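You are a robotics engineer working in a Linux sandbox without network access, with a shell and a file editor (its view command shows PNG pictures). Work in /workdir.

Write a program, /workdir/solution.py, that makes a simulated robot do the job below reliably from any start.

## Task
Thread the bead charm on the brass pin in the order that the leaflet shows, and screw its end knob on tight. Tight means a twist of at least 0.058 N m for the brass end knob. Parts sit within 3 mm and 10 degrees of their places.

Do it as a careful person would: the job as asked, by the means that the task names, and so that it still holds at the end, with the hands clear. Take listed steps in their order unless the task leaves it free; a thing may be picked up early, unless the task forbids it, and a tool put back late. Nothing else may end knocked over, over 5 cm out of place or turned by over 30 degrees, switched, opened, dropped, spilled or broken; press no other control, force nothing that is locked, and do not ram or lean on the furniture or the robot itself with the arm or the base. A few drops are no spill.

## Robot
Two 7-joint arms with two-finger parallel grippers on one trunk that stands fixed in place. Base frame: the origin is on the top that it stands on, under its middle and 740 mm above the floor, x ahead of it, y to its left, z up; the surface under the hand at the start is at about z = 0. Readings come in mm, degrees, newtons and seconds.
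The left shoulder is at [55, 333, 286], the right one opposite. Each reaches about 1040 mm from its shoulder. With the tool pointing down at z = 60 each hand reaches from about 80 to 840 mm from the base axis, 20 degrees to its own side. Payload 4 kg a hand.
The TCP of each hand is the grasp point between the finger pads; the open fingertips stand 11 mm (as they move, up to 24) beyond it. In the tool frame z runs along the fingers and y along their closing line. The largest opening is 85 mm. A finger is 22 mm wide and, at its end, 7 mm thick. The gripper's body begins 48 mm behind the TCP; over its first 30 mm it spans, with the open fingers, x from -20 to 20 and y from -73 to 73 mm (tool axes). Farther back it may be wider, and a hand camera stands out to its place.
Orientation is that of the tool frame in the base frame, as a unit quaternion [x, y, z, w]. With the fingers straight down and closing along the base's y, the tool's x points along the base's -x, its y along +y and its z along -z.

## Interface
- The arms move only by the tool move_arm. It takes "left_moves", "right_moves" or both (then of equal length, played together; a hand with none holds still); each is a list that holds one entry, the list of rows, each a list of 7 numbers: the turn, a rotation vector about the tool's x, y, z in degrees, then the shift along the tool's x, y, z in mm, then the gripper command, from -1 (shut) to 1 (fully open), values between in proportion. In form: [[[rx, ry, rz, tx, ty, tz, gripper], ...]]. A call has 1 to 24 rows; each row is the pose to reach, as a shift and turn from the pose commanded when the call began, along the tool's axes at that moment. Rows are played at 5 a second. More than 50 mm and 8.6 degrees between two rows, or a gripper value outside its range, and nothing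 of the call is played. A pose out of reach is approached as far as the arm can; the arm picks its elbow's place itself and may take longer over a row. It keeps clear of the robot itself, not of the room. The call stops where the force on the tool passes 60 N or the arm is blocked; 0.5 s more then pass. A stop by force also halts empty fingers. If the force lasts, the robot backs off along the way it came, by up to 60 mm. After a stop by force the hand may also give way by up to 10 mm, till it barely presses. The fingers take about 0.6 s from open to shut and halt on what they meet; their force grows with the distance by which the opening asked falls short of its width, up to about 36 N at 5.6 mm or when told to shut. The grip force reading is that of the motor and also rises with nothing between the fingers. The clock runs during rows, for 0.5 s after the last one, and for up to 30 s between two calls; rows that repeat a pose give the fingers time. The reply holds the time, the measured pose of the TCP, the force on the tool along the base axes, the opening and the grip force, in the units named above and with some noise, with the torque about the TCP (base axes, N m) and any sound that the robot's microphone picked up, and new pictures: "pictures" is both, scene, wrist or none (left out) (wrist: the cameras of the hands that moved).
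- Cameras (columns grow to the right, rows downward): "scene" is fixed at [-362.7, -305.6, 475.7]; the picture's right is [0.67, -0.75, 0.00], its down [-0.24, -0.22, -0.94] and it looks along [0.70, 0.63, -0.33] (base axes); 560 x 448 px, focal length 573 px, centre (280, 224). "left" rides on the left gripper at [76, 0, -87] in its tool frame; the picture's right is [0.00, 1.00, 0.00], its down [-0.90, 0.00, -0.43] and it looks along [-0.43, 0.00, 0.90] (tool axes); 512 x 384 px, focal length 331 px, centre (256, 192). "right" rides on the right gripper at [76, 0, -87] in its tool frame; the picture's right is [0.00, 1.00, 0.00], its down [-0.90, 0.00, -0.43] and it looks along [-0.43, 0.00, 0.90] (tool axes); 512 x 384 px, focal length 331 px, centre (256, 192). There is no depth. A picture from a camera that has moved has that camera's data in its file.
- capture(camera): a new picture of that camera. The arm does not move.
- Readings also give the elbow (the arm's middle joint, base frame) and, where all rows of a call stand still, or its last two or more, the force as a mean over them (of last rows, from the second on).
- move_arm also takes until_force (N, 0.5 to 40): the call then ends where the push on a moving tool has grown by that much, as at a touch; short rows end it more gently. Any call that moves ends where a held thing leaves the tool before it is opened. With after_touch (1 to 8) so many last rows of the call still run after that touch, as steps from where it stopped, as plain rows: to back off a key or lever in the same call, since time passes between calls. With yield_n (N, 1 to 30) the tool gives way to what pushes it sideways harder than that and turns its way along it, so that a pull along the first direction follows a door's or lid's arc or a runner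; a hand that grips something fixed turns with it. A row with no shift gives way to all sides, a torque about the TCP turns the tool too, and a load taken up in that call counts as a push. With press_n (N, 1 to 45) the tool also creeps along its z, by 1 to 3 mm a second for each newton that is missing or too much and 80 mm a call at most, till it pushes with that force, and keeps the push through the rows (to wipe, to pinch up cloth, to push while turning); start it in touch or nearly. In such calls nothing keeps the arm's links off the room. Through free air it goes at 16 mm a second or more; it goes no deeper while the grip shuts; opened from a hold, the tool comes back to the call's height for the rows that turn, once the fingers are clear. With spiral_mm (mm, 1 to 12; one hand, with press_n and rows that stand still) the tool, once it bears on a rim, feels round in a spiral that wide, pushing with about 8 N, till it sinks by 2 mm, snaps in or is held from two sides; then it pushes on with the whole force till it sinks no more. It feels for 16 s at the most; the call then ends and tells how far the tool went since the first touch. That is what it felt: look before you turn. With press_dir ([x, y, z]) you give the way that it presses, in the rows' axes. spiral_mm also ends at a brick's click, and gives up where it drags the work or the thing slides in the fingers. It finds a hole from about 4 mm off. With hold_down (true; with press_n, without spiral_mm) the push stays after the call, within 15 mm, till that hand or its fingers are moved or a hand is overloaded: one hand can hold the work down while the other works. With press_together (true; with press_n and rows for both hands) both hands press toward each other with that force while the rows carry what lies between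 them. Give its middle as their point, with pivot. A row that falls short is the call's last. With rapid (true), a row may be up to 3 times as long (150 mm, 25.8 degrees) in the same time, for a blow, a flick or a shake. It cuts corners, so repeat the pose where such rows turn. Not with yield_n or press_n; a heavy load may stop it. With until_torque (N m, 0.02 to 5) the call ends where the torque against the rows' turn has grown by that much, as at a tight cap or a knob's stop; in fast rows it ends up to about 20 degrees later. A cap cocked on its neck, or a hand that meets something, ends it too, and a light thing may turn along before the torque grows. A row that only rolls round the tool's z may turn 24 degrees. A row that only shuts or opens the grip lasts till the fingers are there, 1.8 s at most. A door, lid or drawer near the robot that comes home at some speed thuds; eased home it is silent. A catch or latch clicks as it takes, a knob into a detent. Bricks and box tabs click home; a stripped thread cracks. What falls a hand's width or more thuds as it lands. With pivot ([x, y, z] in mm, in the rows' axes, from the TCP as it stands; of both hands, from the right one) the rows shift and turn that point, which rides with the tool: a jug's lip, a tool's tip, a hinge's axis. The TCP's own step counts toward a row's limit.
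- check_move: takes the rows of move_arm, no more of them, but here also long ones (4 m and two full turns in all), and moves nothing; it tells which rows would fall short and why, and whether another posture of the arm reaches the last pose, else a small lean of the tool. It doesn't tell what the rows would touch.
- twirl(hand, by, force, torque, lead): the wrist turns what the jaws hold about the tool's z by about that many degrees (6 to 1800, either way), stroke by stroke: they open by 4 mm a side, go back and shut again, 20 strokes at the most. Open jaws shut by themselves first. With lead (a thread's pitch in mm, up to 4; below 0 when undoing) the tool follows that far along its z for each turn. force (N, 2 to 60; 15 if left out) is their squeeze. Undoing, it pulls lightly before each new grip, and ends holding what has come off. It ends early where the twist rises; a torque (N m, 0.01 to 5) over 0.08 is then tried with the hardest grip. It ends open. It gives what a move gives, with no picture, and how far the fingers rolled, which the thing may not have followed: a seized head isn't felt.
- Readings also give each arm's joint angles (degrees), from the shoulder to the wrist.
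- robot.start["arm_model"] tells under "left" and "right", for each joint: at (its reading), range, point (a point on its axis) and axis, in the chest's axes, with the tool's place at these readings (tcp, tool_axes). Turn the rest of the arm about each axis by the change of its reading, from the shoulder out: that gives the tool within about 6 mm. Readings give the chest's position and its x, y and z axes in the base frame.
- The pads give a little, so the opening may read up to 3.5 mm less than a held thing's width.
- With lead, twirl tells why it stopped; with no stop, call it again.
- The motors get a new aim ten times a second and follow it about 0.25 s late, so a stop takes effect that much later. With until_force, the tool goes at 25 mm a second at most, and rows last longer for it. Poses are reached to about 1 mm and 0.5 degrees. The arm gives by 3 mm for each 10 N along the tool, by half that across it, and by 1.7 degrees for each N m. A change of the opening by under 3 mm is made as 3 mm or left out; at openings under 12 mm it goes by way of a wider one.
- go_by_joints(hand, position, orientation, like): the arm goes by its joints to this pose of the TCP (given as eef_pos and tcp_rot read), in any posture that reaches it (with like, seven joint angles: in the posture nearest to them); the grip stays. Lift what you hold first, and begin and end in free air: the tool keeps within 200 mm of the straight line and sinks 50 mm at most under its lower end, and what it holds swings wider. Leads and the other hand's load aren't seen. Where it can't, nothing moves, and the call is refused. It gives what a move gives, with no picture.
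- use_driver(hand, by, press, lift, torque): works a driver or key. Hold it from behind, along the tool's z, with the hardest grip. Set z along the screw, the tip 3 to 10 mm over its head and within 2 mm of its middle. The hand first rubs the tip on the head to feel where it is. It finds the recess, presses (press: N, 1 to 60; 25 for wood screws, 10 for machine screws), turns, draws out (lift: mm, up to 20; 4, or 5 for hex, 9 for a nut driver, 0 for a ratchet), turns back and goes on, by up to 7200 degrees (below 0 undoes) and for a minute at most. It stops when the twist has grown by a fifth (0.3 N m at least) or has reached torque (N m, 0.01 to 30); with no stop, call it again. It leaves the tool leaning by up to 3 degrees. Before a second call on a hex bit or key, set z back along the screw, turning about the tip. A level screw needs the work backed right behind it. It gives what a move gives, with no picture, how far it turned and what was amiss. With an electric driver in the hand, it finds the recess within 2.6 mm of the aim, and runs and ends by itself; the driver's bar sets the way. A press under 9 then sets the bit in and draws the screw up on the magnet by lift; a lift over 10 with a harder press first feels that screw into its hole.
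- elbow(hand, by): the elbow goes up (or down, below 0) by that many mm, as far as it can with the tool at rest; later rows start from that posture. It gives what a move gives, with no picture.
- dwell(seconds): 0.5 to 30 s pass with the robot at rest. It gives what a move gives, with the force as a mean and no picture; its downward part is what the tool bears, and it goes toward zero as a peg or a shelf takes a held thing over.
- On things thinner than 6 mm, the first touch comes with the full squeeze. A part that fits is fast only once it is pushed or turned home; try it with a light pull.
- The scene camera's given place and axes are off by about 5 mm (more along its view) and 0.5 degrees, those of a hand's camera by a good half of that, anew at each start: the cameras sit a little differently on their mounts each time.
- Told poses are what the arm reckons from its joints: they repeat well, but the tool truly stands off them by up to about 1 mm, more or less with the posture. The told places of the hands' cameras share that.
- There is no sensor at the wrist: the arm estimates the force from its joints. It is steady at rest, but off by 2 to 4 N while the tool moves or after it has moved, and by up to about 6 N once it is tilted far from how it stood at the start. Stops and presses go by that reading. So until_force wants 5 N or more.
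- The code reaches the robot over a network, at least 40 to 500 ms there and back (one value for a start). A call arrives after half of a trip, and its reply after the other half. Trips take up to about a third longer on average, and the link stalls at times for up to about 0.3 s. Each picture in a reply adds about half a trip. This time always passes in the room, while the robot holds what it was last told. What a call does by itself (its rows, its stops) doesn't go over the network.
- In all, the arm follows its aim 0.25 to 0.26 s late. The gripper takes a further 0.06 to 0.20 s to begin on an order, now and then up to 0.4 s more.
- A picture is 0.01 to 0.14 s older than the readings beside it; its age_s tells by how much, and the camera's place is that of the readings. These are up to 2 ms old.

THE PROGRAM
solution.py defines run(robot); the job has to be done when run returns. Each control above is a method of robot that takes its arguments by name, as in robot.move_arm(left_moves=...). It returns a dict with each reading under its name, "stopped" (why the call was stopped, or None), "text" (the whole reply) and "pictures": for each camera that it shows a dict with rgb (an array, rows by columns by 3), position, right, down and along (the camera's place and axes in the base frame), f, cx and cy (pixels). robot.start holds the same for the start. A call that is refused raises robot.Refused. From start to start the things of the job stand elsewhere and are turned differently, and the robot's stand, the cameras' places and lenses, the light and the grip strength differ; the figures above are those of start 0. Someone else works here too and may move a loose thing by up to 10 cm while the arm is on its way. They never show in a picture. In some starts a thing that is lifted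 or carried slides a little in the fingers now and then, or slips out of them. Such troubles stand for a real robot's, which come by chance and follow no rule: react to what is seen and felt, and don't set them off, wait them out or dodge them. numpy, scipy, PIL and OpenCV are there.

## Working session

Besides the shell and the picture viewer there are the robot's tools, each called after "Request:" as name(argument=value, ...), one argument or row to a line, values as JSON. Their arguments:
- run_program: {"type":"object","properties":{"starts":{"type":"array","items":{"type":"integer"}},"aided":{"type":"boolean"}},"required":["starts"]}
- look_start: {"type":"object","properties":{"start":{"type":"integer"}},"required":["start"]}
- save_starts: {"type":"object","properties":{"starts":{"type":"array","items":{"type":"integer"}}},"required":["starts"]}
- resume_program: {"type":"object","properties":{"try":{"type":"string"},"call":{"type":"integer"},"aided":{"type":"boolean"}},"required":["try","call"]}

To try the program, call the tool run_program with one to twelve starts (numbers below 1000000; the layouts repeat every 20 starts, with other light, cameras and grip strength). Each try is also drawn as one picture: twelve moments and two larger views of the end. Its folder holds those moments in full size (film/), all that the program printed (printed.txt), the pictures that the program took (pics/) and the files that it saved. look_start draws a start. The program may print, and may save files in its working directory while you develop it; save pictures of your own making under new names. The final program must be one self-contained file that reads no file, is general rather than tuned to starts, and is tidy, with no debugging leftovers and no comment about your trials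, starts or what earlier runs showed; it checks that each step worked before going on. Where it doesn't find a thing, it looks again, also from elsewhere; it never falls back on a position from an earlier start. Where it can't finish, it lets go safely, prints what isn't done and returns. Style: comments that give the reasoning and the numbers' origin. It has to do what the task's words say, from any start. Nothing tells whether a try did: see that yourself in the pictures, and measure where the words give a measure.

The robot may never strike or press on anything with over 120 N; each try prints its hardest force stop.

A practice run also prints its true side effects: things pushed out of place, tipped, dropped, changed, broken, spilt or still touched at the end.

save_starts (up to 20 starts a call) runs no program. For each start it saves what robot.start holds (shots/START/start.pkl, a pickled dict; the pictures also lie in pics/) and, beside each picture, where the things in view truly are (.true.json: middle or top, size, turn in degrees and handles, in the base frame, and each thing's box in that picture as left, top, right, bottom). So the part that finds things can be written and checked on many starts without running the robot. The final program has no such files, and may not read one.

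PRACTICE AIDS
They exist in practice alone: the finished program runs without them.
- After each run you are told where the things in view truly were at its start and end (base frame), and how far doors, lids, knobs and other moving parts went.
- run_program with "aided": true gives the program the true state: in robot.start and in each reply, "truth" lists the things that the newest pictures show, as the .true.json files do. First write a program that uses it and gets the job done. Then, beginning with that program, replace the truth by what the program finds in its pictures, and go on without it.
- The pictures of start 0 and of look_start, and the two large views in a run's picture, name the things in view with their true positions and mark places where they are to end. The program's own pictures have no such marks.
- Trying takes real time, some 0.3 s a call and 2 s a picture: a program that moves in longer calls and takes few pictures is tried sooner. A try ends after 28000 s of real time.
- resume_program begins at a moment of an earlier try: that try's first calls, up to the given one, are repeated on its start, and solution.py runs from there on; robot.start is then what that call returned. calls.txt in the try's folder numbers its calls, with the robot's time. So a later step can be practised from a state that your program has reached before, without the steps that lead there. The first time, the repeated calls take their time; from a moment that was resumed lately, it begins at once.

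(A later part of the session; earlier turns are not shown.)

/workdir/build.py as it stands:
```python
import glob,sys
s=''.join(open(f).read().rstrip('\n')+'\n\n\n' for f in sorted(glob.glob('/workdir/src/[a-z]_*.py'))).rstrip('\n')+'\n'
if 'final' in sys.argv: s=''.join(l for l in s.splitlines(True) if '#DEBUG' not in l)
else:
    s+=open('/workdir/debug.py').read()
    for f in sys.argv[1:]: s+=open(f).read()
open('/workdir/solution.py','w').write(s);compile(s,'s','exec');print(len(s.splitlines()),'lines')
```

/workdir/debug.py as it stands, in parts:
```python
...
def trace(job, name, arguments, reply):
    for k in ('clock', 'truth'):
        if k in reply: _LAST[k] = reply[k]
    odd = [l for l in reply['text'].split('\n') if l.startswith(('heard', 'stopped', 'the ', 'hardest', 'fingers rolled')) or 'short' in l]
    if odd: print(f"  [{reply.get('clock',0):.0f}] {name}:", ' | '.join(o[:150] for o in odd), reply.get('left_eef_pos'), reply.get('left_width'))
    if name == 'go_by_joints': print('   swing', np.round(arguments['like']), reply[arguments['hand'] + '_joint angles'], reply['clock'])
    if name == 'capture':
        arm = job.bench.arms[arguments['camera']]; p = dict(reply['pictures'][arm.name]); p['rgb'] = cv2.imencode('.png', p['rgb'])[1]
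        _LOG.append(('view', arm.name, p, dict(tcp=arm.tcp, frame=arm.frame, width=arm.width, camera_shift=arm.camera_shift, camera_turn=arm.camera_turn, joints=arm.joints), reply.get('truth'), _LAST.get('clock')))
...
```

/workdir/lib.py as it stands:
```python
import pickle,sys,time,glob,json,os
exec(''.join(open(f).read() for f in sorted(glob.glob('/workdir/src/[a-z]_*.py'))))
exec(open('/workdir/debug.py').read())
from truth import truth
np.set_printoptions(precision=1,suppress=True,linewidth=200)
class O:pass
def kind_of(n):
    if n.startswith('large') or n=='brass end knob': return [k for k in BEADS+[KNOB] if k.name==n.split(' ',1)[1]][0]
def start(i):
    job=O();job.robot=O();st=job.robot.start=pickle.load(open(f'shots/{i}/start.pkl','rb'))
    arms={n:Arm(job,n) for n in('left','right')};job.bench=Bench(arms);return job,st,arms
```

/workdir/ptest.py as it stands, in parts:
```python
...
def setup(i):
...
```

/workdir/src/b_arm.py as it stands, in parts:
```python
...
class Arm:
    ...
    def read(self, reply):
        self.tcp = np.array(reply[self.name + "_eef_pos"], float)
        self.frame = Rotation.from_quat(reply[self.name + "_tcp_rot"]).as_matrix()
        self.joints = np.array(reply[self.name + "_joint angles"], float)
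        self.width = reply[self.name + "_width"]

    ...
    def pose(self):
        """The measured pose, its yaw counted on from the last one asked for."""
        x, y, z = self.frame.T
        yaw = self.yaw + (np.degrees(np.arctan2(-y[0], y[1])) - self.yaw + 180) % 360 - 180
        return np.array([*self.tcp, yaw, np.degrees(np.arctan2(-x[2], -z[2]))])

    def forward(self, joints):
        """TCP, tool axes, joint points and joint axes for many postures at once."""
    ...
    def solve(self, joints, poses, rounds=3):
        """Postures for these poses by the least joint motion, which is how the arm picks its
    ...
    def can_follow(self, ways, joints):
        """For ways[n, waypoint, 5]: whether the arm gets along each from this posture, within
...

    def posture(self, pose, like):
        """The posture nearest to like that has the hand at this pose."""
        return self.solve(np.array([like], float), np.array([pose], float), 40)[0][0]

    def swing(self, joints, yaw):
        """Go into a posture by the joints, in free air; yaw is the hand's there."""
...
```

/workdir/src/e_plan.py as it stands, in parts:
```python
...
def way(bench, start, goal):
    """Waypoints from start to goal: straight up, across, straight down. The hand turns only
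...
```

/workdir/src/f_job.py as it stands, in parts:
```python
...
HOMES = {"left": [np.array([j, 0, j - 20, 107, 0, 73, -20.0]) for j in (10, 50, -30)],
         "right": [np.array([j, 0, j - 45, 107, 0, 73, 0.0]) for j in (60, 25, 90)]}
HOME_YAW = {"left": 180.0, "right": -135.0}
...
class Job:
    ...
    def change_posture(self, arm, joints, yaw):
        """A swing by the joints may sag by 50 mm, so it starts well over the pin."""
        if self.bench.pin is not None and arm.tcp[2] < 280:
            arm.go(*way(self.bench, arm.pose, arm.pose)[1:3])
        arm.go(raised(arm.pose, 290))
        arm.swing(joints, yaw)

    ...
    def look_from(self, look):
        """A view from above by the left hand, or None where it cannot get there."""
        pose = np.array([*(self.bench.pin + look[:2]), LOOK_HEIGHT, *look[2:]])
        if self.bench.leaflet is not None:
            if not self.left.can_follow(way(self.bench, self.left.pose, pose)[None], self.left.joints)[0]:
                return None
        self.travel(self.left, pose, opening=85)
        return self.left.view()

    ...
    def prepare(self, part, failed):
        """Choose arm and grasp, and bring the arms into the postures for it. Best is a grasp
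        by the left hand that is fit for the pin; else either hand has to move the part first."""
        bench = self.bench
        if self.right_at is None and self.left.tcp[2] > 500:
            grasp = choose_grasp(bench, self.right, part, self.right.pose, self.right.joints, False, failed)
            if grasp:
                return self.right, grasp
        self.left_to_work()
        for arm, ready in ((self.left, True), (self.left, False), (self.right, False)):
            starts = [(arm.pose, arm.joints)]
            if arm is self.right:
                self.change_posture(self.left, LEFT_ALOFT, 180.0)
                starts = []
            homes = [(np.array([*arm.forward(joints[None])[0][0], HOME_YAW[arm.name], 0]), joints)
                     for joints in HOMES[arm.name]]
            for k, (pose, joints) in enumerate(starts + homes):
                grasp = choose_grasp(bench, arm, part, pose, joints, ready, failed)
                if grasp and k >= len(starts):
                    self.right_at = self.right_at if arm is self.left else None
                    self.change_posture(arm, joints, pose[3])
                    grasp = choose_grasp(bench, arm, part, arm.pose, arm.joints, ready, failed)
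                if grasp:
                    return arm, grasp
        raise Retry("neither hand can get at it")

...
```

```bash
cd /workdir && python3 - <<'EOF'
def sub(f,a,b,n=1):
    s=open(f).read();assert s.count(a)>=1,(f,a);open(f,'w').write(s.replace(a,b) if n==0 else s.replace(a,b,n))
sub('src/f_job.py','''        if self.bench.leaflet is not None:
            if not self.left.can_follow(way(self.bench, self.left.pose, pose)[None], self.left.joints)[0]:
                return None
        self.travel''','''        left, home = self.left, HOMES["left"][-1]
        if self.bench.leaflet and not left.can_follow(way(self.bench, left.pose, pose)[None], left.joints)[0]:
            if not left.can_follow(way(self.bench, left.pose_in(home), pose)[None], home)[0]:
                return None
            self.change_posture(left, home, HOME_YAW["left"])
        self.travel''')
sub('src/f_job.py','''            homes = [(np.array([*arm.forward(joints[None])[0][0], HOME_YAW[arm.name], 0]), joints)
                     for joints in HOMES[arm.name]]
''','''            homes = [(arm.pose_in(joints), joints) for joints in HOMES[arm.name]]
''')
sub('src/b_arm.py','''    def posture(self''','''    def pose_in(self, home):
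        """The hand's pose in a home posture."""
        return np.array([*self.forward(home[None])[0][0], HOME_YAW[self.name], 0])

    def posture(self''')
sub('debug.py',"    if name == 'go_by_joints'","""    if name == 'move_arm' and 'left_moves' in arguments:
        L = job.left; q = L.joints[None]
        for r in arguments['left_moves'][0]:
            F = L.frame @ Rotation.from_rotvec(r[:3], degrees=True).as_matrix(); x, y, z = F.T
            q, pts, _ = L.solve(q, np.array([[*(L.tcp + L.frame @ r[3:6]), np.degrees(np.arctan2(-y[0], y[1])), np.degrees(np.arctan2(-x[2], -z[2]))]]))
        err = np.linalg.norm(pts[0, 3] - L.forward(np.array([reply['left_joint angles']]))[2][0, 3])
        if err > 15 and not reply['stopped']: print('   elbow off', round(err), L.joints, q[0].round(), reply['left_joint angles'])
    if name == 'go_by_joints'""")
EOF
python3 build.py
```

```text
1312 lines
```

Request:
run_program(
  starts=[9,3],
  aided=true,
)

```text
start 9: the program ran to its end; ended at 569 s after 214 calls; force stops 0; side effects: none; picture: runs/013_start9/film.png
truly, at the start (base frame, mm): large turquoise bead middle [332.0, 113.0, 8.0], turned -179.0 degrees; large china bead middle [441.0, 188.0, 10.0], turned -75.0 degrees; large agate bead middle [357.0, 397.0, 11.0], turned 110.0 degrees; large walnut bead middle [458.0, 50.0, 9.0], turned -8.0 degrees; large jade bead middle [216.0, 121.0, 10.0], turned -112.0 degrees; large amber bead middle [449.0, 253.0, 9.0], turned -10.0 degrees; large obsidian bead middle [378.0, 123.0, 7.0], turned 63.0 degrees; brass end knob middle [402.0, 211.0, 8.0], turned -99.0 degrees; brass bead pin middle [320.0, 183.0, 86.0], turned -90.0 degrees; large glass bead middle [278.0, 292.0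, 21.0], turned -90.0 degrees; bead board middle [330.0, 318.0, 8.0], turned -90.0 degrees; large amethyst bead middle [382.0, 344.0, 19.0], turned -90.0 degrees; large quartz bead middle [278.0, 74.0, 21.0], turned -90.0 degrees; bead board middle [330.0, 48.0, 8.0], turned -90.0 degrees; leaflet middle [591.0, 167.0, 133.0], turned -90.0 degrees; bobbin spindle middle [315.0, -186.0, 47.0], turned -90.0 degrees
truly, at the end (base frame, mm): large turquoise bead middle [320.0, 183.0, 37.0], turned 4.0 degrees; large china bead middle [320.0, 182.0, 55.0], turned -80.0 degrees; large agate bead middle [320.0, 183.0, 76.0], turned -62.0 degrees; large walnut bead middle [320.0, 183.0, 95.0], turned 46.0 degrees; large jade bead middle [320.0, 183.0, 114.0], turned -112.0 degrees; large amber bead middle [320.0, 183.0, 132.0], turned -9.0 degrees; large obsidian bead middle [320.0, 183.0, 149.0], turned 74.0 degrees; brass end knob middle [320.0, 183.0, 165.0], turned -112.0 degrees; brass bead pin middle [320.0, 183.0, 86.0], turned -89.0 degrees; large quartz bead middle [278.0, 74.0, 21.0], turned -90.0 degrees; large glass bead middle [278.0, 292.0, 21.0], turned -90.0 degrees; bead board middle [330.0, 48.0, 8.0], turned -90.0 degrees; bead board middle [330.0, 318.0, 8.0], turned -90.0 degrees; large amethyst bead middle [382.0, 344.0, 19.0], turned -90.0 degrees; crank handle middle [315.0, -232.0, 40.0], turned -90.0 degrees; leaflet middle [591.0, 167.0, 133.0], turned -90.0 degrees
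91.41] [318.96 181.77 163.3 ] [-0.98 -0.83] [-0.45 -1.16 18.59] [ 0.   0.  18.5]
      truth [([319.0, 182.0, 191.0], 1)]
  [312] fed [320.1  182.35 189.4  270.     0.  ] [320.   182.5  178.   270.16   0.41] 11.40
  [316] on pin [318.96 181.77 148.8 ] [<obsidian [318.5 181.8 148.9]  s=0.70>] [-1.14  0.01  0.02] 0.58
      truth [([320.0, 183.0, 149.0], 0)]
The obsidian bead is on.
  [320] grasp left <[401.1 211.1  26.  250.    0. ] off [ 0.   0.  17.5] up 0 True>
   elbow off 25 [  58.8    4.5   31.7  119.    -2.7   57.2 -115.4] [ 38.  30.  25. 122. -24.  33. -65.] [31.3, 29.5, 16.5, 121.5, -15.3, 31.1, -73.7]
  [323] close [<end [401.3 210.    9. ]  s=0.64>] 0.61
      truth [([320.0, 183.0, 149.0], 0)]
  [339] aim [319.47 181.72 191.8 ] [<end [318.6 181.4 192. ]  s=0.62> <end [317.9 181.7 192.3]  s=0.66>] [[319.22 181.67 163.36] [318.45 181.93 163.78]]
  [339] met [318.27 181.59 192.29] [318.83 181.89 163.79] [-0.62 -0.51] [-0.13 -1.2  17.  ] [ 0.   0.  17.5]
      truth [([319.0, 182.0, 192.0], 0)]
  [344] move_arm: stopped in row 5 (left hand): the force on the tool changed by as much as was asked; the commanded pose now lies on the row's line, as far along as th [320.6, 181.5, 186.3] 16.0
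  [344] fed [319.96 182.   189.3  270.     0.  ] [320.6  181.5  186.3  270.32  -0.  ] 3.00
  [353] twirl: fingers rolled: 176.0 [320.3, 182.4, 186.0] 25.2
  [368] twirl: fingers rolled: 176.0 [320.1, 182.4, 185.5] 25.2
  [384] twirl: fingers rolled: 176.0 [320.4, 182.9, 185.5] 25.2
  [399] twirl: fingers rolled: 176.0 [320.7, 182.3, 185.2] 25.2
  [415] twirl: fingers rolled: 176.0 [319.8, 182.5, 184.6] 25.2
  [431] twirl: fingers rolled: 176.0 [320.1, 181.7, 184.2] 25.2
  [446] twirl: fingers rolled: 176.0 [320.7, 182.0, 184.0] 24.8
  [462] twirl: fingers rolled: 176.0 [320.5, 182.2, 183.1] 25.2
  [477] twirl: fingers rolled: 176.0 [320.2, 182.2, 183.2] 25.2
  [493] twirl: fingers rolled: 176.0 [321.6, 181.6, 182.9] 25.2
  [508] twirl: fingers rolled: 176.0 [320.1, 182.0, 182.9] 25.2
  [524] twirl: fingers rolled: 176.0 [319.5, 182.0, 181.9] 25.2
  [546] twirl: fingers rolled: 71.0 | stopped: the twist at the wrist rose to the torque asked for [320.5, 181.6, 181.8] 25.2
  [562] twirl: fingers rolled: 9.0 | stopped: the twist at the wrist rose to the torque asked for [320.9, 181.2, 181.8] 25.2
  [565] on pin [318.83 181.89 165.29] [<end [318.9 182.  165.4]  s=0.64>] [-0.5   0.25 -1.  ] 0.72
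      truth [([320.0, 183.0, 165.0], 0)]
The end knob is on.
cpu 49.473552542

start 3: the program ran to its end; ended at 575 s after 231 calls; force stops 0; side effects: none; picture: runs/013_start3/film.png
truly, at the start (base frame, mm): large turquoise bead middle [326.0, 62.0, 19.0], turned -174.0 degrees; large china bead middle [375.0, 341.0, 21.0], turned -177.0 degrees; large agate bead middle [202.0, 104.0, 11.0], turned 72.0 degrees; large walnut bead middle [258.0, 436.0, 9.0], turned 1.0 degrees; large jade bead middle [465.0, 162.0, 10.0], turned 147.0 degrees; large amber bead middle [365.0, 239.0, 9.0], turned -19.0 degrees; large obsidian bead middle [467.0, 325.0, 7.0], turned -106.0 degrees; brass end knob middle [195.0, 200.0, 8.0], turned -154.0 degrees; bead board middle [339.0, 75.0, 8.0], turned -92.0 degrees; large quartz bead middle [288.0, 103.0, 21.0], turned -92.0 degrees; brass bead pin middle [320.0, 233.0, 86.0], turned -90.0 degrees; bobbin spindle middle [315.0, -136.0, 47.0], turned -90.0 degrees; leaflet middle [617.0, 155.0, 133.0], turned -89.0 degrees; crank handle middle [315.0, -182.0, 40.0], turned -90.0 degrees; axle thumb nut middle [258.0, -134.0, 19.0], turned -90.0 degrees; drive wheel middle [421.0, -182.0, 26.0], turned -90.0 degrees
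truly, at the end (base frame, mm): large turquoise bead middle [320.0, 234.0, 37.0], turned -31.0 degrees; large china bead middle [320.0, 233.0, 55.0], turned 66.0 degrees; large agate bead middle [320.0, 233.0, 76.0], turned 163.0 degrees; large walnut bead middle [321.0, 233.0, 95.0], turned 154.0 degrees; large jade bead middle [320.0, 233.0, 114.0], turned 149.0 degrees; large amber bead middle [320.0, 233.0, 132.0], turned 69.0 degrees; large obsidian bead middle [320.0, 233.0, 149.0], turned -104.0 degrees; brass end knob middle [320.0, 233.0, 165.0], turned -87.0 degrees; brass bead pin middle [320.0, 233.0, 86.0], turned -90.0 degrees; large glass bead middle [258.0, 334.0, 21.0], turned -87.0 degrees; large quartz bead middle [288.0, 103.0, 21.0], turned -92.0 degrees; bead board middle [309.0, 363.0, 8.0], turned -87.0 degrees; large amethyst bead middle [359.0, 391.0, 19.0], turned -87.0 degrees; bead board middle [339.0, 75.0, 8.0], turned -92.0 degrees; crank handle middle [315.0, -182.0, 40.0], turned -90.0 degrees; bare white bobbin middle [315.0, -228.0, 33.0], turned -90.0 degrees
hardest press of base, trunk or arm so far: 40 N | fingers rolled: 176.0 [319.4, 232.7, 183.1] 24.8
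  [478] move_arm: hardest press of base, trunk or arm so far: 40 N [319.7, 231.5, 182.6] 24.8
  [479] move_arm: hardest press of base, trunk or arm so far: 40 N [320.3, 231.7, 183.3] 24.8
  [489] twirl: hardest press of base, trunk or arm so far: 40 N | fingers rolled: 176.0 [319.8, 232.8, 183.1] 25.2
  [493] move_arm: hardest press of base, trunk or arm so far: 40 N [319.4, 231.3, 182.1] 25.2
  [494] move_arm: hardest press of base, trunk or arm so far: 40 N [319.8, 230.6, 182.5] 24.8
  [504] twirl: hardest press of base, trunk or arm so far: 40 N | fingers rolled: 176.0 [320.8, 232.1, 182.1] 25.2
  [508] move_arm: hardest press of base, trunk or arm so far: 40 N [320.0, 230.8, 182.6] 25.2
  [510] move_arm: hardest press of base, trunk or arm so far: 40 N [320.3, 231.9, 182.4] 25.2
  [518] twirl: hardest press of base, trunk or arm so far: 40 N | fingers rolled: 176.0 [319.5, 232.9, 182.1] 25.2
  [523] move_arm: hardest press of base, trunk or arm so far: 40 N [319.5, 231.7, 181.6] 24.8
  [524] move_arm: hardest press of base, trunk or arm so far: 40 N [320.0, 231.2, 182.4] 25.2
  [533] twirl: hardest press of base, trunk or arm so far: 40 N | fingers rolled: 176.0 [320.1, 232.4, 182.3] 25.2
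  [538] move_arm: hardest press of base, trunk or arm so far: 40 N [320.3, 231.6, 181.7] 25.2
  [539] move_arm: hardest press of base, trunk or arm so far: 40 N [319.3, 231.1, 180.8] 25.2
  [555] twirl: hardest press of base, trunk or arm so far: 40 N | fingers rolled: 94.0 | stopped: the twist at the wrist rose to the torque asked for [319.1, 231.4, 181.3] 24.8
  [557] move_arm: hardest press of base, trunk or arm so far: 40 N [319.2, 231.3, 181.2] 24.8
  [569] twirl: hardest press of base, trunk or arm so far: 40 N | fingers rolled: 2.0 | stopped: the twist at the wrist rose to the torque asked for [319.3, 231.2, 181.2] 25.2
  [570] move_arm: hardest press of base, trunk or arm so far: 40 N [319.4, 231.4, 181.2] 25.2
  [571] move_arm: hardest press of base, trunk or arm so far: 40 N [319.4, 231.4, 181.2] 36.0
  [572] move_arm: hardest press of base, trunk or arm so far: 40 N [319.8, 231.6, 226.3] 36.0
  [572] on pin [319.67 231.49 164.51] [<end [319.5 231.5 164.5]  s=0.61>] [-0.51  0.25 -0.93] 0.46
      truth [([320.0, 233.0, 165.0], 0)]
The end knob is on.
  [575] move_arm: hardest press of base, trunk or arm so far: 40 N [319.7, 231.7, 225.5] 36.0
cpu 53.921827403
```

```bash
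cd /workdir && grep -n -m1 -B14 -A3 'hardest' runs/013_start3/printed.txt | cut -c1-260; echo; grep -h 'elbow off' runs/013_start*/printed.txt | cut -c1-200 | head -40
```

```text
1-   swing [-15.  15.   8. 102. 143. -93. -46.] [-14.9, 15.2, 8.7, 101.8, 142.5, -93.0, -46.0] 11.5
2:  [21] go_by_joints: the left forearm leant on something, up to 48 N | hardest press of base, trunk or arm so far: 40 N [331.9, 225.2, 305.3] 85.2
3-   swing [-30.   0. -50. 107.   0.  73. -20.] [15.4, -1.2, -5.2, 108.1, -0.2, 73.0, -20.6] 21.3
4-  [23] move_arm: hardest press of base, trunk or arm so far: 40 N [340.0, 229.5, 330.6] 85.2
5-  [27] move_arm: hardest press of base, trunk or arm so far: 40 N [355.9, 235.3, 329.0] 85.2

   elbow off 33 [ 53.1  17.6  50.4 110.2  -5.8  71.5  33.6] [ 88.   4.  90. 129. -24.  54. -73.] [86.0, 8.5, 92.5, 128.6, -28.3, 57.2, -66.7]
   elbow off 25 [ 55.8  23.9  67.7 137.  -50.7  49.7 -39.9] [101.   6. 105. 126. -24.  58. -73.] [97.0, 9.0, 104.6, 126.6, -27.0, 60.6, -67.5]
   elbow off 15 [ 96.6   8.9 104.2 126.5 -26.9  60.6 -67.7] [108.  15. 123. 117. -28.  77. -66.] [104.7, 17.3, 122.0, 117.5, -29.1, 78.4, -63.3]
   elbow off 31 [  44.7    1.4   25.4  121.9   -1.2   56.9 -108.7] [ 22.  47.  18.  97. -17.  74.   5.] [16.0, 46.6, 8.7, 96.2, -11.4, 73.1, -1.1]
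   elbow off 30 [ -2.   -0.6  -3.6 108.4 -26.2  73.1  96.7] [ 30.  31. -16. 120.  20.  35.  29.] [38.1, 29.6, -5.0, 120.3, 10.8, 34.4, 38.3]
   elbow off 25 [  58.8    4.5   31.7  119.    -2.7   57.2 -115.4] [ 38.  30.  25. 122. -24.  33. -65.] [31.3, 29.5, 16.5, 121.5, -15.3, 31.1, -73.7]
```

View /workdir/runs/013_start3/film.png

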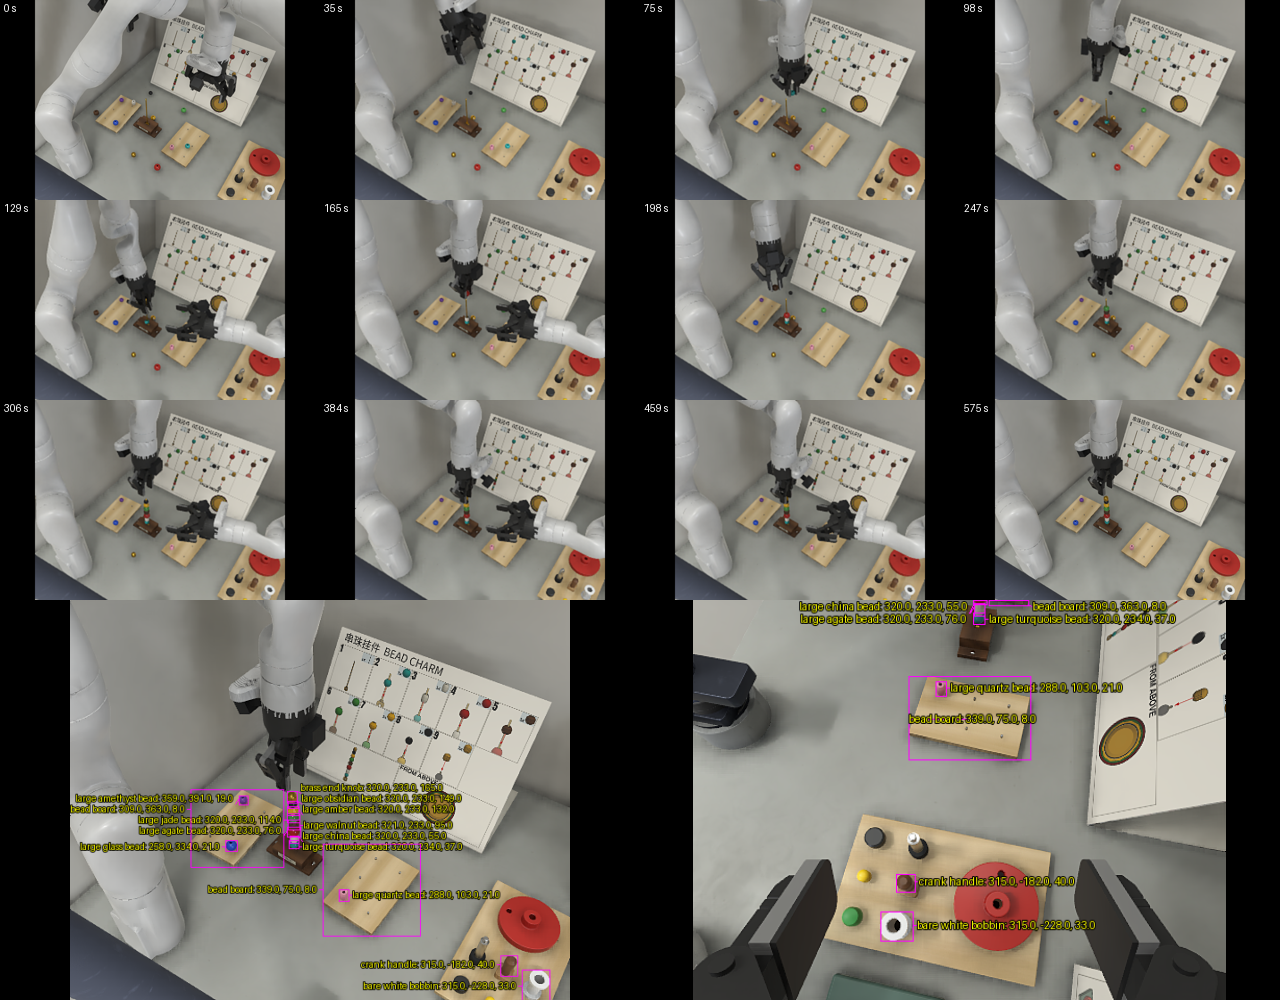

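```bash
cd /workdir && cat > st.py <<'EOF'
from ptest import *
for i in range(20):
    job=setup(i);L=job.left;R=job.right;b=job.bench
    home=HOMES['left'][-1];t=np.linspace(0,1,21)[:,None];Q=L.joints*(1-t)+home*t
    tcp,fr,pts,_=L.forward(Q)
    print(i,'wall',b.wall,L.pose.round(),L.joints.round(),'elbow',pts[0,3].round(),'path maxy',pts[:,:,1].max().round(),tcp[:,1].max().round(),'minz',tcp[:,2].min().round(),'| R',R.pose.round(),R.joints.round())
EOF
python3 st.py; head -8 runs/013_start3/calls.txt;  head -5 runs/013_start9/printed.txt | cut -c1-200
```

```text
0 wall 447.0 [224. 301. 350. 360.  -0.] [ -62.  -30.  -34.  113.  -16.   92. -149.] elbow [-48. 145. 649.] path maxy 340.0 303.0 minz 305.0 | R [372.  60. 262.  -0.  -0.] [ 51.  28.  -0.  78.   0.  74. 129.]
1 wall 497.0 [235. 294. 283. 360.   0.] [ -70.  -32.  -43.  124.  -21.   81. -145.] elbow [-23. 121. 642.] path maxy 340.0 294.0 minz 283.0 | R [375.  34. 337.   0.   0.] [ 52.  23.   5.  71.  -2.  85. 133.]
2 wall 497.0 [226. 301. 370. 360.  -0.] [ -72.  -33.  -35.  110.  -18.   98. -141.] elbow [-20. 110. 636.] path maxy 340.0 307.0 minz 305.0 | R [376.   2. 345.   0.  -0.] [ 46.  20.  -0.  75.   0.  85. 134.]
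3 wall 497.0 [386. 382. 361. 360.   0.] [  56.   38.  116.   96.  -34.  101. -121.] elbow [221. 121. 614.] path maxy 438.0 386.0 minz 257.0 | R [373.  45. 261.   0.  -0.] [ 50.  27.   0.  80.  -0.  73. 130.]
4 wall 447.0 [313. 337. 323. 360.  -0.] [ -96.  -27.  -60.  109.  -23.   86. -139.] elbow [ 73. 135. 659.] path maxy 340.0 337.0 minz 305.0 | R [373.  54. 332.   0.   0.] [ 53.  26.   4.  69.  -2.  86. 131.]
5 wall 647.0 [426. 459. 344. 360.   0.] [  13.   12.   42.   89.   -8.   82. -151.] elbow [151. 316. 697.] path maxy 460.0 460.0 minz 305.0 | R [374.  40. 261.   0.  -0.] [ 50.  26.   0.  81.   0.  73. 130.]
6 wall 547.0 [334. 430. 365. 360.  -0.] [ -28.   -3.   -7.   98.   -0.   84. -159.] elbow [ 39. 325. 706.] path maxy 430.0 429.0 minz 305.0 | R [370.  65. 294.   0.  -0.] [ 53.  27.   2.  73.  -1.  80. 129.]
7 wall 447.0 [217. 307. 382. 360.  -0.] [ -70.  -33.  -31.  108.  -17.  100. -140.] elbow [-25. 114. 636.] path maxy 340.0 315.0 minz 305.0 | R [372.  57. 312.   0.  -0.] [ 54.  26.   4.  72.  -2.  82. 131.]
8 wall 547.0 [425. 458. 337. 360.   0.] [  23.   14.   54.   91.  -11.   82. -148.] elbow [159. 297. 694.] path maxy 458.0 458.0 minz 305.0 | R [375.  29. 360.   0.   0.] [ 48.  23.  -1.  68.   0.  89. 131.]
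9 wall 447.0 [260. 271. 301. 360.  -0.] [ -77.  -34.  -50.  118.  -25.   86. -146.] elbow [ -2.  99. 632.] path maxy 340.0 272.0 minz 300.0 | R [369.  73. 378.  -0.  -0.] [ 54.  28.   2.  57.  -1.  95. 128.]
10 wall 447.0 [283. 362. 310. 360.   0.] [ -93.  -26.  -53.  114.  -20.   82. -134.] elbow [ 61. 143. 663.] path maxy 362.0 362.0 minz 305.0 | R [373.  49. 357.   0.  -0.] [ 52.  25.   4.  65.  -2.  90. 131.]
11 wall 447.0 [216. 307. 387. 360.  -0.] [ -68.  -32.  -31.  107.  -16.  101. -142.] elbow [-31. 122. 640.] path maxy 340.0 314.0 minz 305.0 | R [376.  20. 286.   0.  -0.] [ 48.  23.  -0.  81.   0.  76. 132.]
12 wall 447.0 [309. 341. 386. 360.  -0.] [-108.  -35.  -52.   99.  -28.  103. -125.] elbow [128.  93. 627.] path maxy 341.0 341.0 minz 305.0 | R [374.  44. 310.   0.   0.] [ 50.  25.  -0.  74.   0.  81. 130.]
13 wall 497.0 [273. 370. 309. 360.   0.] [-105.  -33.  -51.  115.  -25.   88. -120.] elbow [112. 100. 635.] path maxy 370.0 370.0 minz 305.0 | R [375.  12. 344.   0.  -0.] [ 48.  21.   1.  73.  -0.  86. 133.]
14 wall 447.0 [304. 345. 329. 360.  -0.] [ -96.  -27.  -57.  109.  -22.   87. -137.] elbow [ 71. 135. 659.] path maxy 345.0 345.0 minz 305.0 | R [373.  48. 349.   0.   0.] [ 51.  25.   2.  67.  -1.  88. 130.]
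15 wall 447.0 [269. 373. 385. 360.  -0.] [ -93.  -27.  -44.  103.  -18.   97. -130.] elbow [ 64. 137. 660.] path maxy 373.0 372.0 minz 305.0 | R [375.  29. 261.   0.   0.] [ 48.  25.  -0.  83.   0.  72. 131.]
16 wall 497.0 [372. 396. 351. 360.  -0.] [  -2.    1.   10.   98.   -0.   82. -168.] elbow [ 68. 336. 706.] path maxy 396.0 396.0 minz 305.0 | R [372.  63. 294.  -0.  -0.] [ 52.  27.   2.  73.  -1.  80. 129.]
17 wall 647.0 [446. 462. 330. 360.   0.] [   5.   14.   32.   87.   -8.   80. -153.] elbow [168. 327. 693.] path maxy 462.0 462.0 minz 305.0 | R [375.  20. 300.   0.   0.] [ 47.  23.  -1.  79.   0.  78. 132.]
18 wall 447.0 [279. 366. 364. 360.   0.] [ -70.  -18.  -40.  106.  -12.   88. -148.] elbow [  8. 207. 685.] path maxy 366.0 366.0 minz 305.0 | R [376.  15. 285.   0.   0.] [ 47.  23.  -1.  82.   0.  75. 132.]
19 wall 447.0 [308. 342. 312. 360.   0.] [-111.  -40.  -55.  111.  -32.   94. -119.] elbow [152.  69. 603.] path maxy 341.0 341.0 minz 305.0 | R [375.  12. 364.   0.  -0.] [ 47.  21.  -1.  70.   0.  89. 133.]
1 1.2 s move_arm
2 11.5 s go_by_joints
3 12.3 s move_arm
4 13.1 s move_arm
5 21.3 s go_by_joints
6 22.6 s move_arm
7 22.7 s capture
8 26.8 s move_arm
   swing [-15.  15.   8. 102. 143. -93. -46.] [-16.4, 15.5, 6.5, 101.4, 143.1, -92.9, -46.7] 13.9
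   swing [-30.   0. -50. 107.   0.  73. -20.] [-30.6, 0.3, -50.7, 106.9, 0.2, 73.1, -20.3] 23.2
  [38] survey [320. 181.] 446.00 [495.00 0.00] [-0.34  0.11 -0.22] 2 0 [<obsidian [376.4 123.1   7.5]  s=0.98> <end [401.1 211.1   8.5]  s=0.78> <china [440. 188.  10.]  s=0.87> <quartz [276.1  74.2  
   cost 0.56 0.86 144 21
   cost 0.7 1.0 143 22
```

```bash
cd /workdir && cat > x1.py <<'EOF'


def run(robot):
    job = Job(robot); L = job.left
    L.swing(HOMES["left"][-1], 180.0)
EOF
python3 build.py x1.py
```

```text
1317 lines
```

Request:
run_program(
  starts=[3],
)

```text
start 3: the program ran to its end; ended at 8 s after 1 calls; force stops 0; side effects: none; picture: runs/014_start3/film.png
truly, at the start (base frame, mm): large turquoise bead middle [326.0, 62.0, 19.0], turned -174.0 degrees; large china bead middle [375.0, 341.0, 21.0], turned -177.0 degrees; large agate bead middle [202.0, 104.0, 11.0], turned 72.0 degrees; large walnut bead middle [258.0, 436.0, 9.0], turned 1.0 degrees; large jade bead middle [465.0, 162.0, 10.0], turned 147.0 degrees; large amber bead middle [365.0, 239.0, 9.0], turned -19.0 degrees; large obsidian bead middle [467.0, 325.0, 7.0], turned -106.0 degrees; brass end knob middle [195.0, 200.0, 8.0], turned -154.0 degrees; bead board middle [339.0, 75.0, 8.0], turned -92.0 degrees; large quartz bead middle [288.0, 103.0, 21.0], turned -92.0 degrees; brass bead pin middle [320.0, 233.0, 86.0], turned -90.0 degrees; bobbin spindle middle [315.0, -136.0, 47.0], turned -90.0 degrees; leaflet middle [617.0, 155.0, 133.0], turned -89.0 degrees; crank handle middle [315.0, -182.0, 40.0], turned -90.0 degrees; axle thumb nut middle [258.0, -134.0, 19.0], turned -90.0 degrees; drive wheel middle [421.0, -182.0, 26.0], turned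 -90.0 degrees
truly, at the end (base frame, mm): large turquoise bead middle [326.0, 62.0, 19.0], turned -174.0 degrees; large china bead middle [375.0, 341.0, 21.0], turned -177.0 degrees; large agate bead middle [202.0, 104.0, 11.0], turned 72.0 degrees; large walnut bead middle [258.0, 436.0, 9.0], turned 1.0 degrees; large jade bead middle [465.0, 162.0, 10.0], turned 147.0 degrees; large amber bead middle [365.0, 239.0, 9.0], turned -19.0 degrees; large obsidian bead middle [467.0, 325.0, 7.0], turned -106.0 degrees; brass end knob middle [195.0, 200.0, 8.0], turned -154.0 degrees; brass bead pin middle [320.0, 233.0, 86.0], turned -90.0 degrees; bead board middle [339.0, 75.0, 8.0], turned -92.0 degrees; large quartz bead middle [288.0, 103.0, 21.0], turned -92.0 degrees; bobbin spindle middle [315.0, -136.0, 47.0], turned -90.0 degrees; large glass bead middle [258.0, 334.0, 21.0], turned -87.0 degrees; leaflet middle [617.0, 155.0, 133.0], turned -89.0 degrees; crank handle middle [315.0, -182.0, 40.0], turned -90.0 degrees; axle thumb nut middle [258.0, -134.0, 19.0], turned -90.0 degrees
   swing [-30.   0. -50. 107.   0.  73. -20.] [-7.9, -0.5, -28.4, 107.5, -0.1, 73.0, -20.5] 8.2
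```

View /workdir/runs/014_start3/film.png

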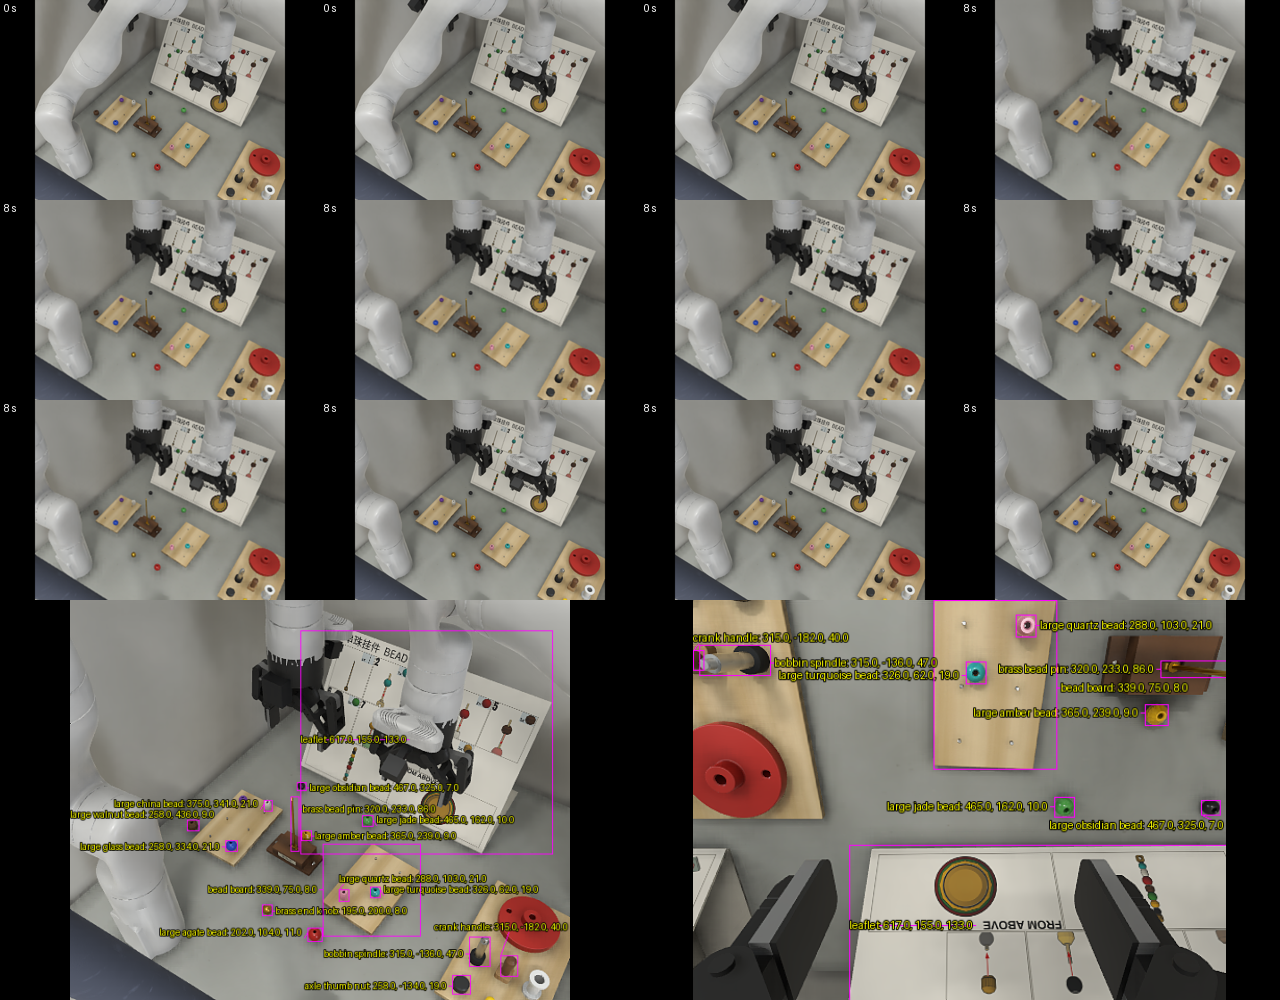

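```bash
cd /workdir && cat > st.py <<'EOF'
from ptest import *
job=setup(3);L=job.left
for home in ([15.4, -1.2, -5.2, 108.1, -0.2, 73.0, -20.6],[-7.9, -0.5, -28.4, 107.5, -0.1, 73.0, -20.5]):
    t=np.linspace(0,1,6)[:,None];Q=L.joints*(1-t)+np.array(home)*t
    tcp,fr,pts,_=L.forward(Q)
    print(np.c_[pts[:,3],pts[:,5],tcp].round())
EOF
python3 st.py; grep -rh "go_by_joints\|swing" runs/013*/printed.txt | cut -c1-150
```

```text
[[221. 121. 614. 386. 382. 670. 386. 382. 361.]
 [215. 178. 646. 428. 406. 609. 375. 370. 306.]
 [193. 232. 673. 445. 391. 572. 362. 343. 278.]
 [157. 279. 692. 437. 348. 566. 351. 308. 271.]
 [109. 315. 703. 399. 290. 586. 342. 269. 283.]
 [ 52. 338. 706. 332. 226. 615. 332. 225. 305.]]
[[221. 121. 614. 386. 382. 670. 386. 382. 361.]
 [227. 190. 646. 436. 420. 597. 375. 375. 297.]
 [208. 253. 672. 454. 410. 555. 361. 348. 267.]
 [168. 302. 692. 444. 367. 555. 350. 311. 265.]
 [113. 331. 703. 402. 302. 584. 342. 270. 282.]
 [ 52. 335. 706. 332. 224. 614. 332. 225. 305.]]
   swing [-15.  15.   8. 102. 143. -93. -46.] [-14.9, 15.2, 8.7, 101.8, 142.5, -93.0, -46.0] 11.5
  [21] go_by_joints: the left forearm leant on something, up to 48 N | hardest press of base, trunk or arm so far: 40 N [331.9, 225.2, 305.3] 85.2
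   swing [-30.   0. -50. 107.   0.  73. -20.] [15.4, -1.2, -5.2, 108.1, -0.2, 73.0, -20.6] 21.3
  [146] go_by_joints: hardest press of base, trunk or arm so far: 40 N [339.6, 226.4, 304.9] 35.6
   swing [ 10.   0. -10. 107.   0.  73. -20.] [33.3, -0.8, 13.1, 107.8, 0.2, 72.8, -20.5] 145.9
   swing [-15.  15.   8. 102. 143. -93. -46.] [-16.4, 15.5, 6.5, 101.4, 143.1, -92.9, -46.7] 13.9
   swing [-30.   0. -50. 107.   0.  73. -20.] [-30.6, 0.3, -50.7, 106.9, 0.2, 73.1, -20.3] 23.2
```

```bash
cd /workdir && sed 's/hardest press of base, trunk or arm so far: 40 N//' runs/013_start3/printed.txt | grep -v 'move_arm:  \[\|twirl\|capture:' | cut -c1-330 | head -95
```

```text
   swing [-15.  15.   8. 102. 143. -93. -46.] [-14.9, 15.2, 8.7, 101.8, 142.5, -93.0, -46.0] 11.5
  [21] go_by_joints: the left forearm leant on something, up to 48 N |  [331.9, 225.2, 305.3] 85.2
   swing [-30.   0. -50. 107.   0.  73. -20.] [15.4, -1.2, -5.2, 108.1, -0.2, 73.0, -20.6] 21.3
  [35] survey [321. 235.] 492.00 [520.00 -0.01] [-0.02  0.15  0.  ] 2 0 [<agate [200.9 103.9  10.5]  s=1.08> <end [194.1 199.9   8.5]  s=0.73> <china [374.3 340.8  21. ]  s=0.88> <quartz [287.1 102.6  21. ]  s=0.86> <walnut [257.9 435.6   9. ]  s=0.96> <obsidian [466.6 324.3   7.5]  s=0.97> <amber [364.  238.6   9. ]  s=1.04> <j
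   cost 0.59 0.9 144 21
   cost 0.55 0.84 143 21
The leaflet shows: turquoise bead, china bead, agate bead, walnut bead, jade bead, amber bead, obsidian bead, end knob
  [35] grasp left <[324.7  61.4  37.  120.    0. ] off [ 0.  0. 18.] up 0 True>
  [63] close [<turquoise [325.   61.3  18.9]  s=0.99>] 0.28
  [80] aim [321.3 234.5 191.4] [<turquoise [321.8 233.4 192.2]  s=0.71> <turquoise [320.8 234.3 190.6]  s=0.75>] [[320.32 232.69 164.25] [319.04 234.21 161.38]]
  [80] met [321.37 232.56 191.11] [319.78 231.64 162.49] [1.45 1.79] [-1.94  0.07 18.29] [ 0.  0. 18.]
      truth [([322.0, 234.0, 192.0], 1)]
  [84] fed [319.71 233.58 188.78 270.     0.  ] [319.6  233.6  177.2  270.     0.24] 11.58
  [90] on pin [319.78 231.64  36.49] [<turquoise [319.  232.3  37.1]  s=0.75>] [-0.48 -0.89  0.02] 0.26
      truth [([320.0, 234.0, 37.0], 0)]
The turquoise bead is on.
  [93] grasp left <[373.9 340.6  39.   30.   15. ] off [ 4.2  0.  17.5] up 15 True>
  [102] close [<china [374.6 341.2  21.3]  s=0.75>] 0.34
      truth [([320.0, 234.0, 37.0], 0)]
   elbow off 33 [ 53.1  17.6  50.4 110.2  -5.8  71.5  33.6] [ 88.   4.  90. 129. -24.  54. -73.] [86.0, 8.5, 92.5, 128.6, -28.3, 57.2, -66.7]
  [122] aim [320.37 231.43 189.48] [<china [320.8 231.  190. ]  s=0.53> <china [320.1 231.2 188.6]  s=0.50>] [[320.28 231.64 162.49] [319.53 231.62 162.48]]
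  [122] met [320.51 229.85 188.97] [319.91 231.61 162.49] [0.55 0.53] [ 2.83  0.14 18.42] [ 4.22  0.   17.52]
      truth [([320.0, 232.0, 190.0], 0)]
  [126] fed [319.8  233.66 191.01 270.    15.  ] [318.9  234.3  179.2  270.06  15.29] 11.81
   elbow off 25 [ 55.8  23.9  67.7 137.  -50.7  49.7 -39.9] [101.   6. 105. 126. -24.  58. -73.] [97.0, 9.0, 104.6, 126.6, -27.0, 60.6, -67.5]
  [132] on pin [319.91 231.61  54.49] [<china [319.3 231.9  54.8]  s=0.60>] [ 0.16  0.02 -0.02] 0.28
      truth [([320.0, 233.0, 55.0], 0)]
The china bead is on.
   elbow off 15 [ 96.6   8.9 104.2 126.5 -26.9  60.6 -67.7] [108.  15. 123. 117. -28.  77. -66.] [104.7, 17.3, 122.0, 117.5, -29.1, 78.4, -63.3]
  [146] go_by_joints:  [339.6, 226.4, 304.9] 35.6
   swing [ 10.   0. -10. 107.   0.  73. -20.] [33.3, -0.8, 13.1, 107.8, 0.2, 72.8, -20.5] 145.9
  [146] grasp left <[200.9 103.9  26.  180.    0. ] off [ 0.   0.  15.5] up 0 True>
  [149] close [<agate [201.9 103.   10. ]  s=1.00>] 0.68
      truth [([320.0, 233.0, 55.0], 0)]
  [165] aim [320.06 231.1  189.9 ] [<agate [320.6 230.2 190.5]  s=0.75> <agate [319.8 231.  189.8]  s=0.78>] [[320.16 231.73 162.42] [319.42 231.48 162.26]]
  [165] met [320.25 229.87 190.09] [319.79 231.59 162.22] [0.45 0.37] [-1.23  0.18 15.31] [ 0.   0.  15.5]
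      truth [([320.0, 231.0, 191.0], 2)]
  [170] fed [319.64 232.82 188.03 270.     0.  ] [319.8  233.3  176.   269.84   0.49] 12.03
  [176] on pin [319.79 231.59  74.72] [<agate [318.8 231.7  74.9]  s=0.71>] [-0.74  1.06 -0.08] 0.17
      truth [([319.0, 233.0, 76.0], 0)]
The agate bead is on.
  [179] grasp left <[258.6 434.4  28.3 120.   20. ] off [ 5.3  0.  18.6] up 20 True>
  [186] close [<walnut [256.6 435.5   9.5]  s=0.75>] 0.52
      truth [([319.0, 233.0, 76.0], 0)]
  [203] aim [319.38 231.04 189.7 ] [<walnut [320.1 231.3 189.4]  s=0.59> <walnut [319.4 231.1 189.8]  s=0.73>] [[320.53 231.75 162.09] [319.53 231.67 162.45]]
  [203] met [319.73 231.58 189.68] [320.02 231.94 162.33] [-0.41 -0.15] [ 5.82  0.35 18.44] [ 5.3  0.  18.6]
      truth [([320.0, 232.0, 191.0], 2)]
  [208] fed [319.69 232.77 190.65 270.    20.  ] [319.9  232.4  178.7  270.21  19.87] 11.95
  [214] on pin [320.02 231.94  94.33] [<walnut [319.6 232.1  94.6]  s=0.63>] [-0.85  0.29 -0.25] 0.33
      truth [([320.0, 233.0, 95.0], 0)]
The walnut bead is on.
  [216] grasp left <[463.9 161.3  26.  270.    0. ] off [ 0.   0.  16.5] up 0 True>
  [220] close [<jade [465.4 161.6   9.4]  s=0.93>] 0.82
      truth [([320.0, 233.0, 95.0], 0)]
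  [233] aim [320.38 231.22 191.3 ] [<jade [321.  231.7 191. ]  s=0.75> <jade [320.3 231.2 191.2]  s=0.74>] [[320.02 231.85 162.39] [319.26 231.98 162.56]]
  [233] met [320.62 231.67 191.03] [319.64 231.93 162.59] [0.99 0.99] [ 0.45  0.24 16.77] [ 0.   0.  16.5]
      truth [([321.0, 233.0, 192.0], 0)]
  [239] fed [319.42 231.45 188.86 270.     0.  ] [319.4  231.9  176.7  270.    -0.16] 12.16
  [244] on pin [319.64 231.93 113.09] [<jade [318.5 231.8 113. ]  s=0.69>] [-0.55 -0.55 -0.6 ] 0.09
      truth [([319.0, 233.0, 114.0], 0)]
The jade bead is on.
  [247] grasp left <[370.2 238.6  27.9 180.   35. ] off [ 5.8  0.  19.1] up 35 True>
   elbow off 31 [  44.7    1.4   25.4  121.9   -1.2   56.9 -108.7] [ 22.  47.  18.  97. -17.  74.   5.] [16.0, 46.6, 8.7, 96.2, -11.4, 73.1, -1.1]
  [253] close [<amber [363.9 237.5   9.1]  s=0.96>] 1.39
      truth [([319.0, 233.0, 114.0], 0)]
  [269] aim [319.68 232.36 191.23] [<amber [320.5 232.3 191.4]  s=0.68> <amber [319.3 232.1 190.4]  s=0.72>] [[320.64 231.93 162.61] [319.15 231.89 162.59]]
  [269] met [319.96 230.59 190.74] [319.9  231.84 162.6 ] [-0.14 0.11] [ 4.58  0.27 20.47] [ 5.76  0.   19.06]
      truth [([320.0, 233.0, 191.0], 1)]
  [274] fed [319.54 239.65 191.07 270.    35.  ] [319.3  239.1  178.6  270.03  34.9 ] 12.47
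  [278] on pin [319.9  231.84 131.6 ] [<amber [318.9 231.8 131.7]  s=0.70>] [-0.24  0.24 -1.19] 0.16
      truth [([320.0, 233.0, 132.0], 0)]
The amber bead is on.
  [281] grasp left <[466.6 324.3  26.  270.    0. ] off [ 0.   0.  18.5] up 0 True>
  [285] close [<obsidian [467.  324.3   7.5]  s=0.83>] 0.34
      truth [([320.0, 233.0, 132.0], 0)]
  [298] aim [320.03 231.63 190.5 ] [<obsidian [320.8 232.2 190.1]  s=0.74> <obsidian [320.1 231.5 189.9]  s=0.74>] [[320.14 231.97 162.53] [319.65 231.83 162.61]]
  [298] met [320.43 231.89 189.79] [319.89 231.97 162.55] [0.63 0.44] [ 0.27  0.4  19.21] [ 0.   0.  18.5]
      truth [([320.0, 233.0, 190.0], 0)]
  [303] fed [319.47 231.67 189.27 270.     0.  ] [319.9  231.7  176.9  270.    -0.08] 12.37
  [306] on pin [319.89 231.97 148.05] [<obsidian [319.5 231.9 147.9]  s=0.66>] [-1.16  0.02  0.02] 0.44
      truth [([320.0, 233.0, 149.0], 0)]
The obsidian bead is on.
  [309] grasp left <[193.7 200.   28.  160.   15. ] off [ 5.4  0.  18.7] up 15 False>
  [318] close [<end [193.9 199.2   8.4]  s=0.63>] 0.40
      truth [([320.0, 233.0, 149.0], 0)]
  [324] release [210.61 -34.86  29.02 160.    15.  ]
  [335] grasp left <[211.1 -35.   26.  160.    0. ] off [ 0.   0.  17.5] up 0 True>
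  [339] close [<end [211.1 -36.    8.3]  s=0.64>] 0.50
      truth [([211.0, -35.0, 8.0], 0)]
  [356] aim [320.25 231.7  190.6 ] [<end [321.1 231.  191.1]  s=0.64> <end [320.3 231.8 191.1]  s=0.64>] [[320.16 231.44 162.85] [319.14 232.01 162.79]]
  [356] met [320.73 231.14 191.27] [319.67 231.49 163.01] [0.93 1.18] [-0.56  0.48 16.83] [ 0.   0.  17.5]
      truth [([321.0, 232.0, 191.0], 1)]
  [360] move_arm:  | stopped in row 5 (left hand): the force on the tool changed by as much as was asked; the commanded pose now lies on the row's line, as far along as th [319.7, 231.4, 185.7] 15.6
  [360] fed [319.14 232.05 188.33 270.     0.  ] [319.7  231.4  185.7  270.16   0.  ] 2.63
  [572] on pin [319.67 231.49 164.51] [<end [319.5 231.5 164.5]  s=0.61>] [-0.51  0.25 -0.93] 0.46
```

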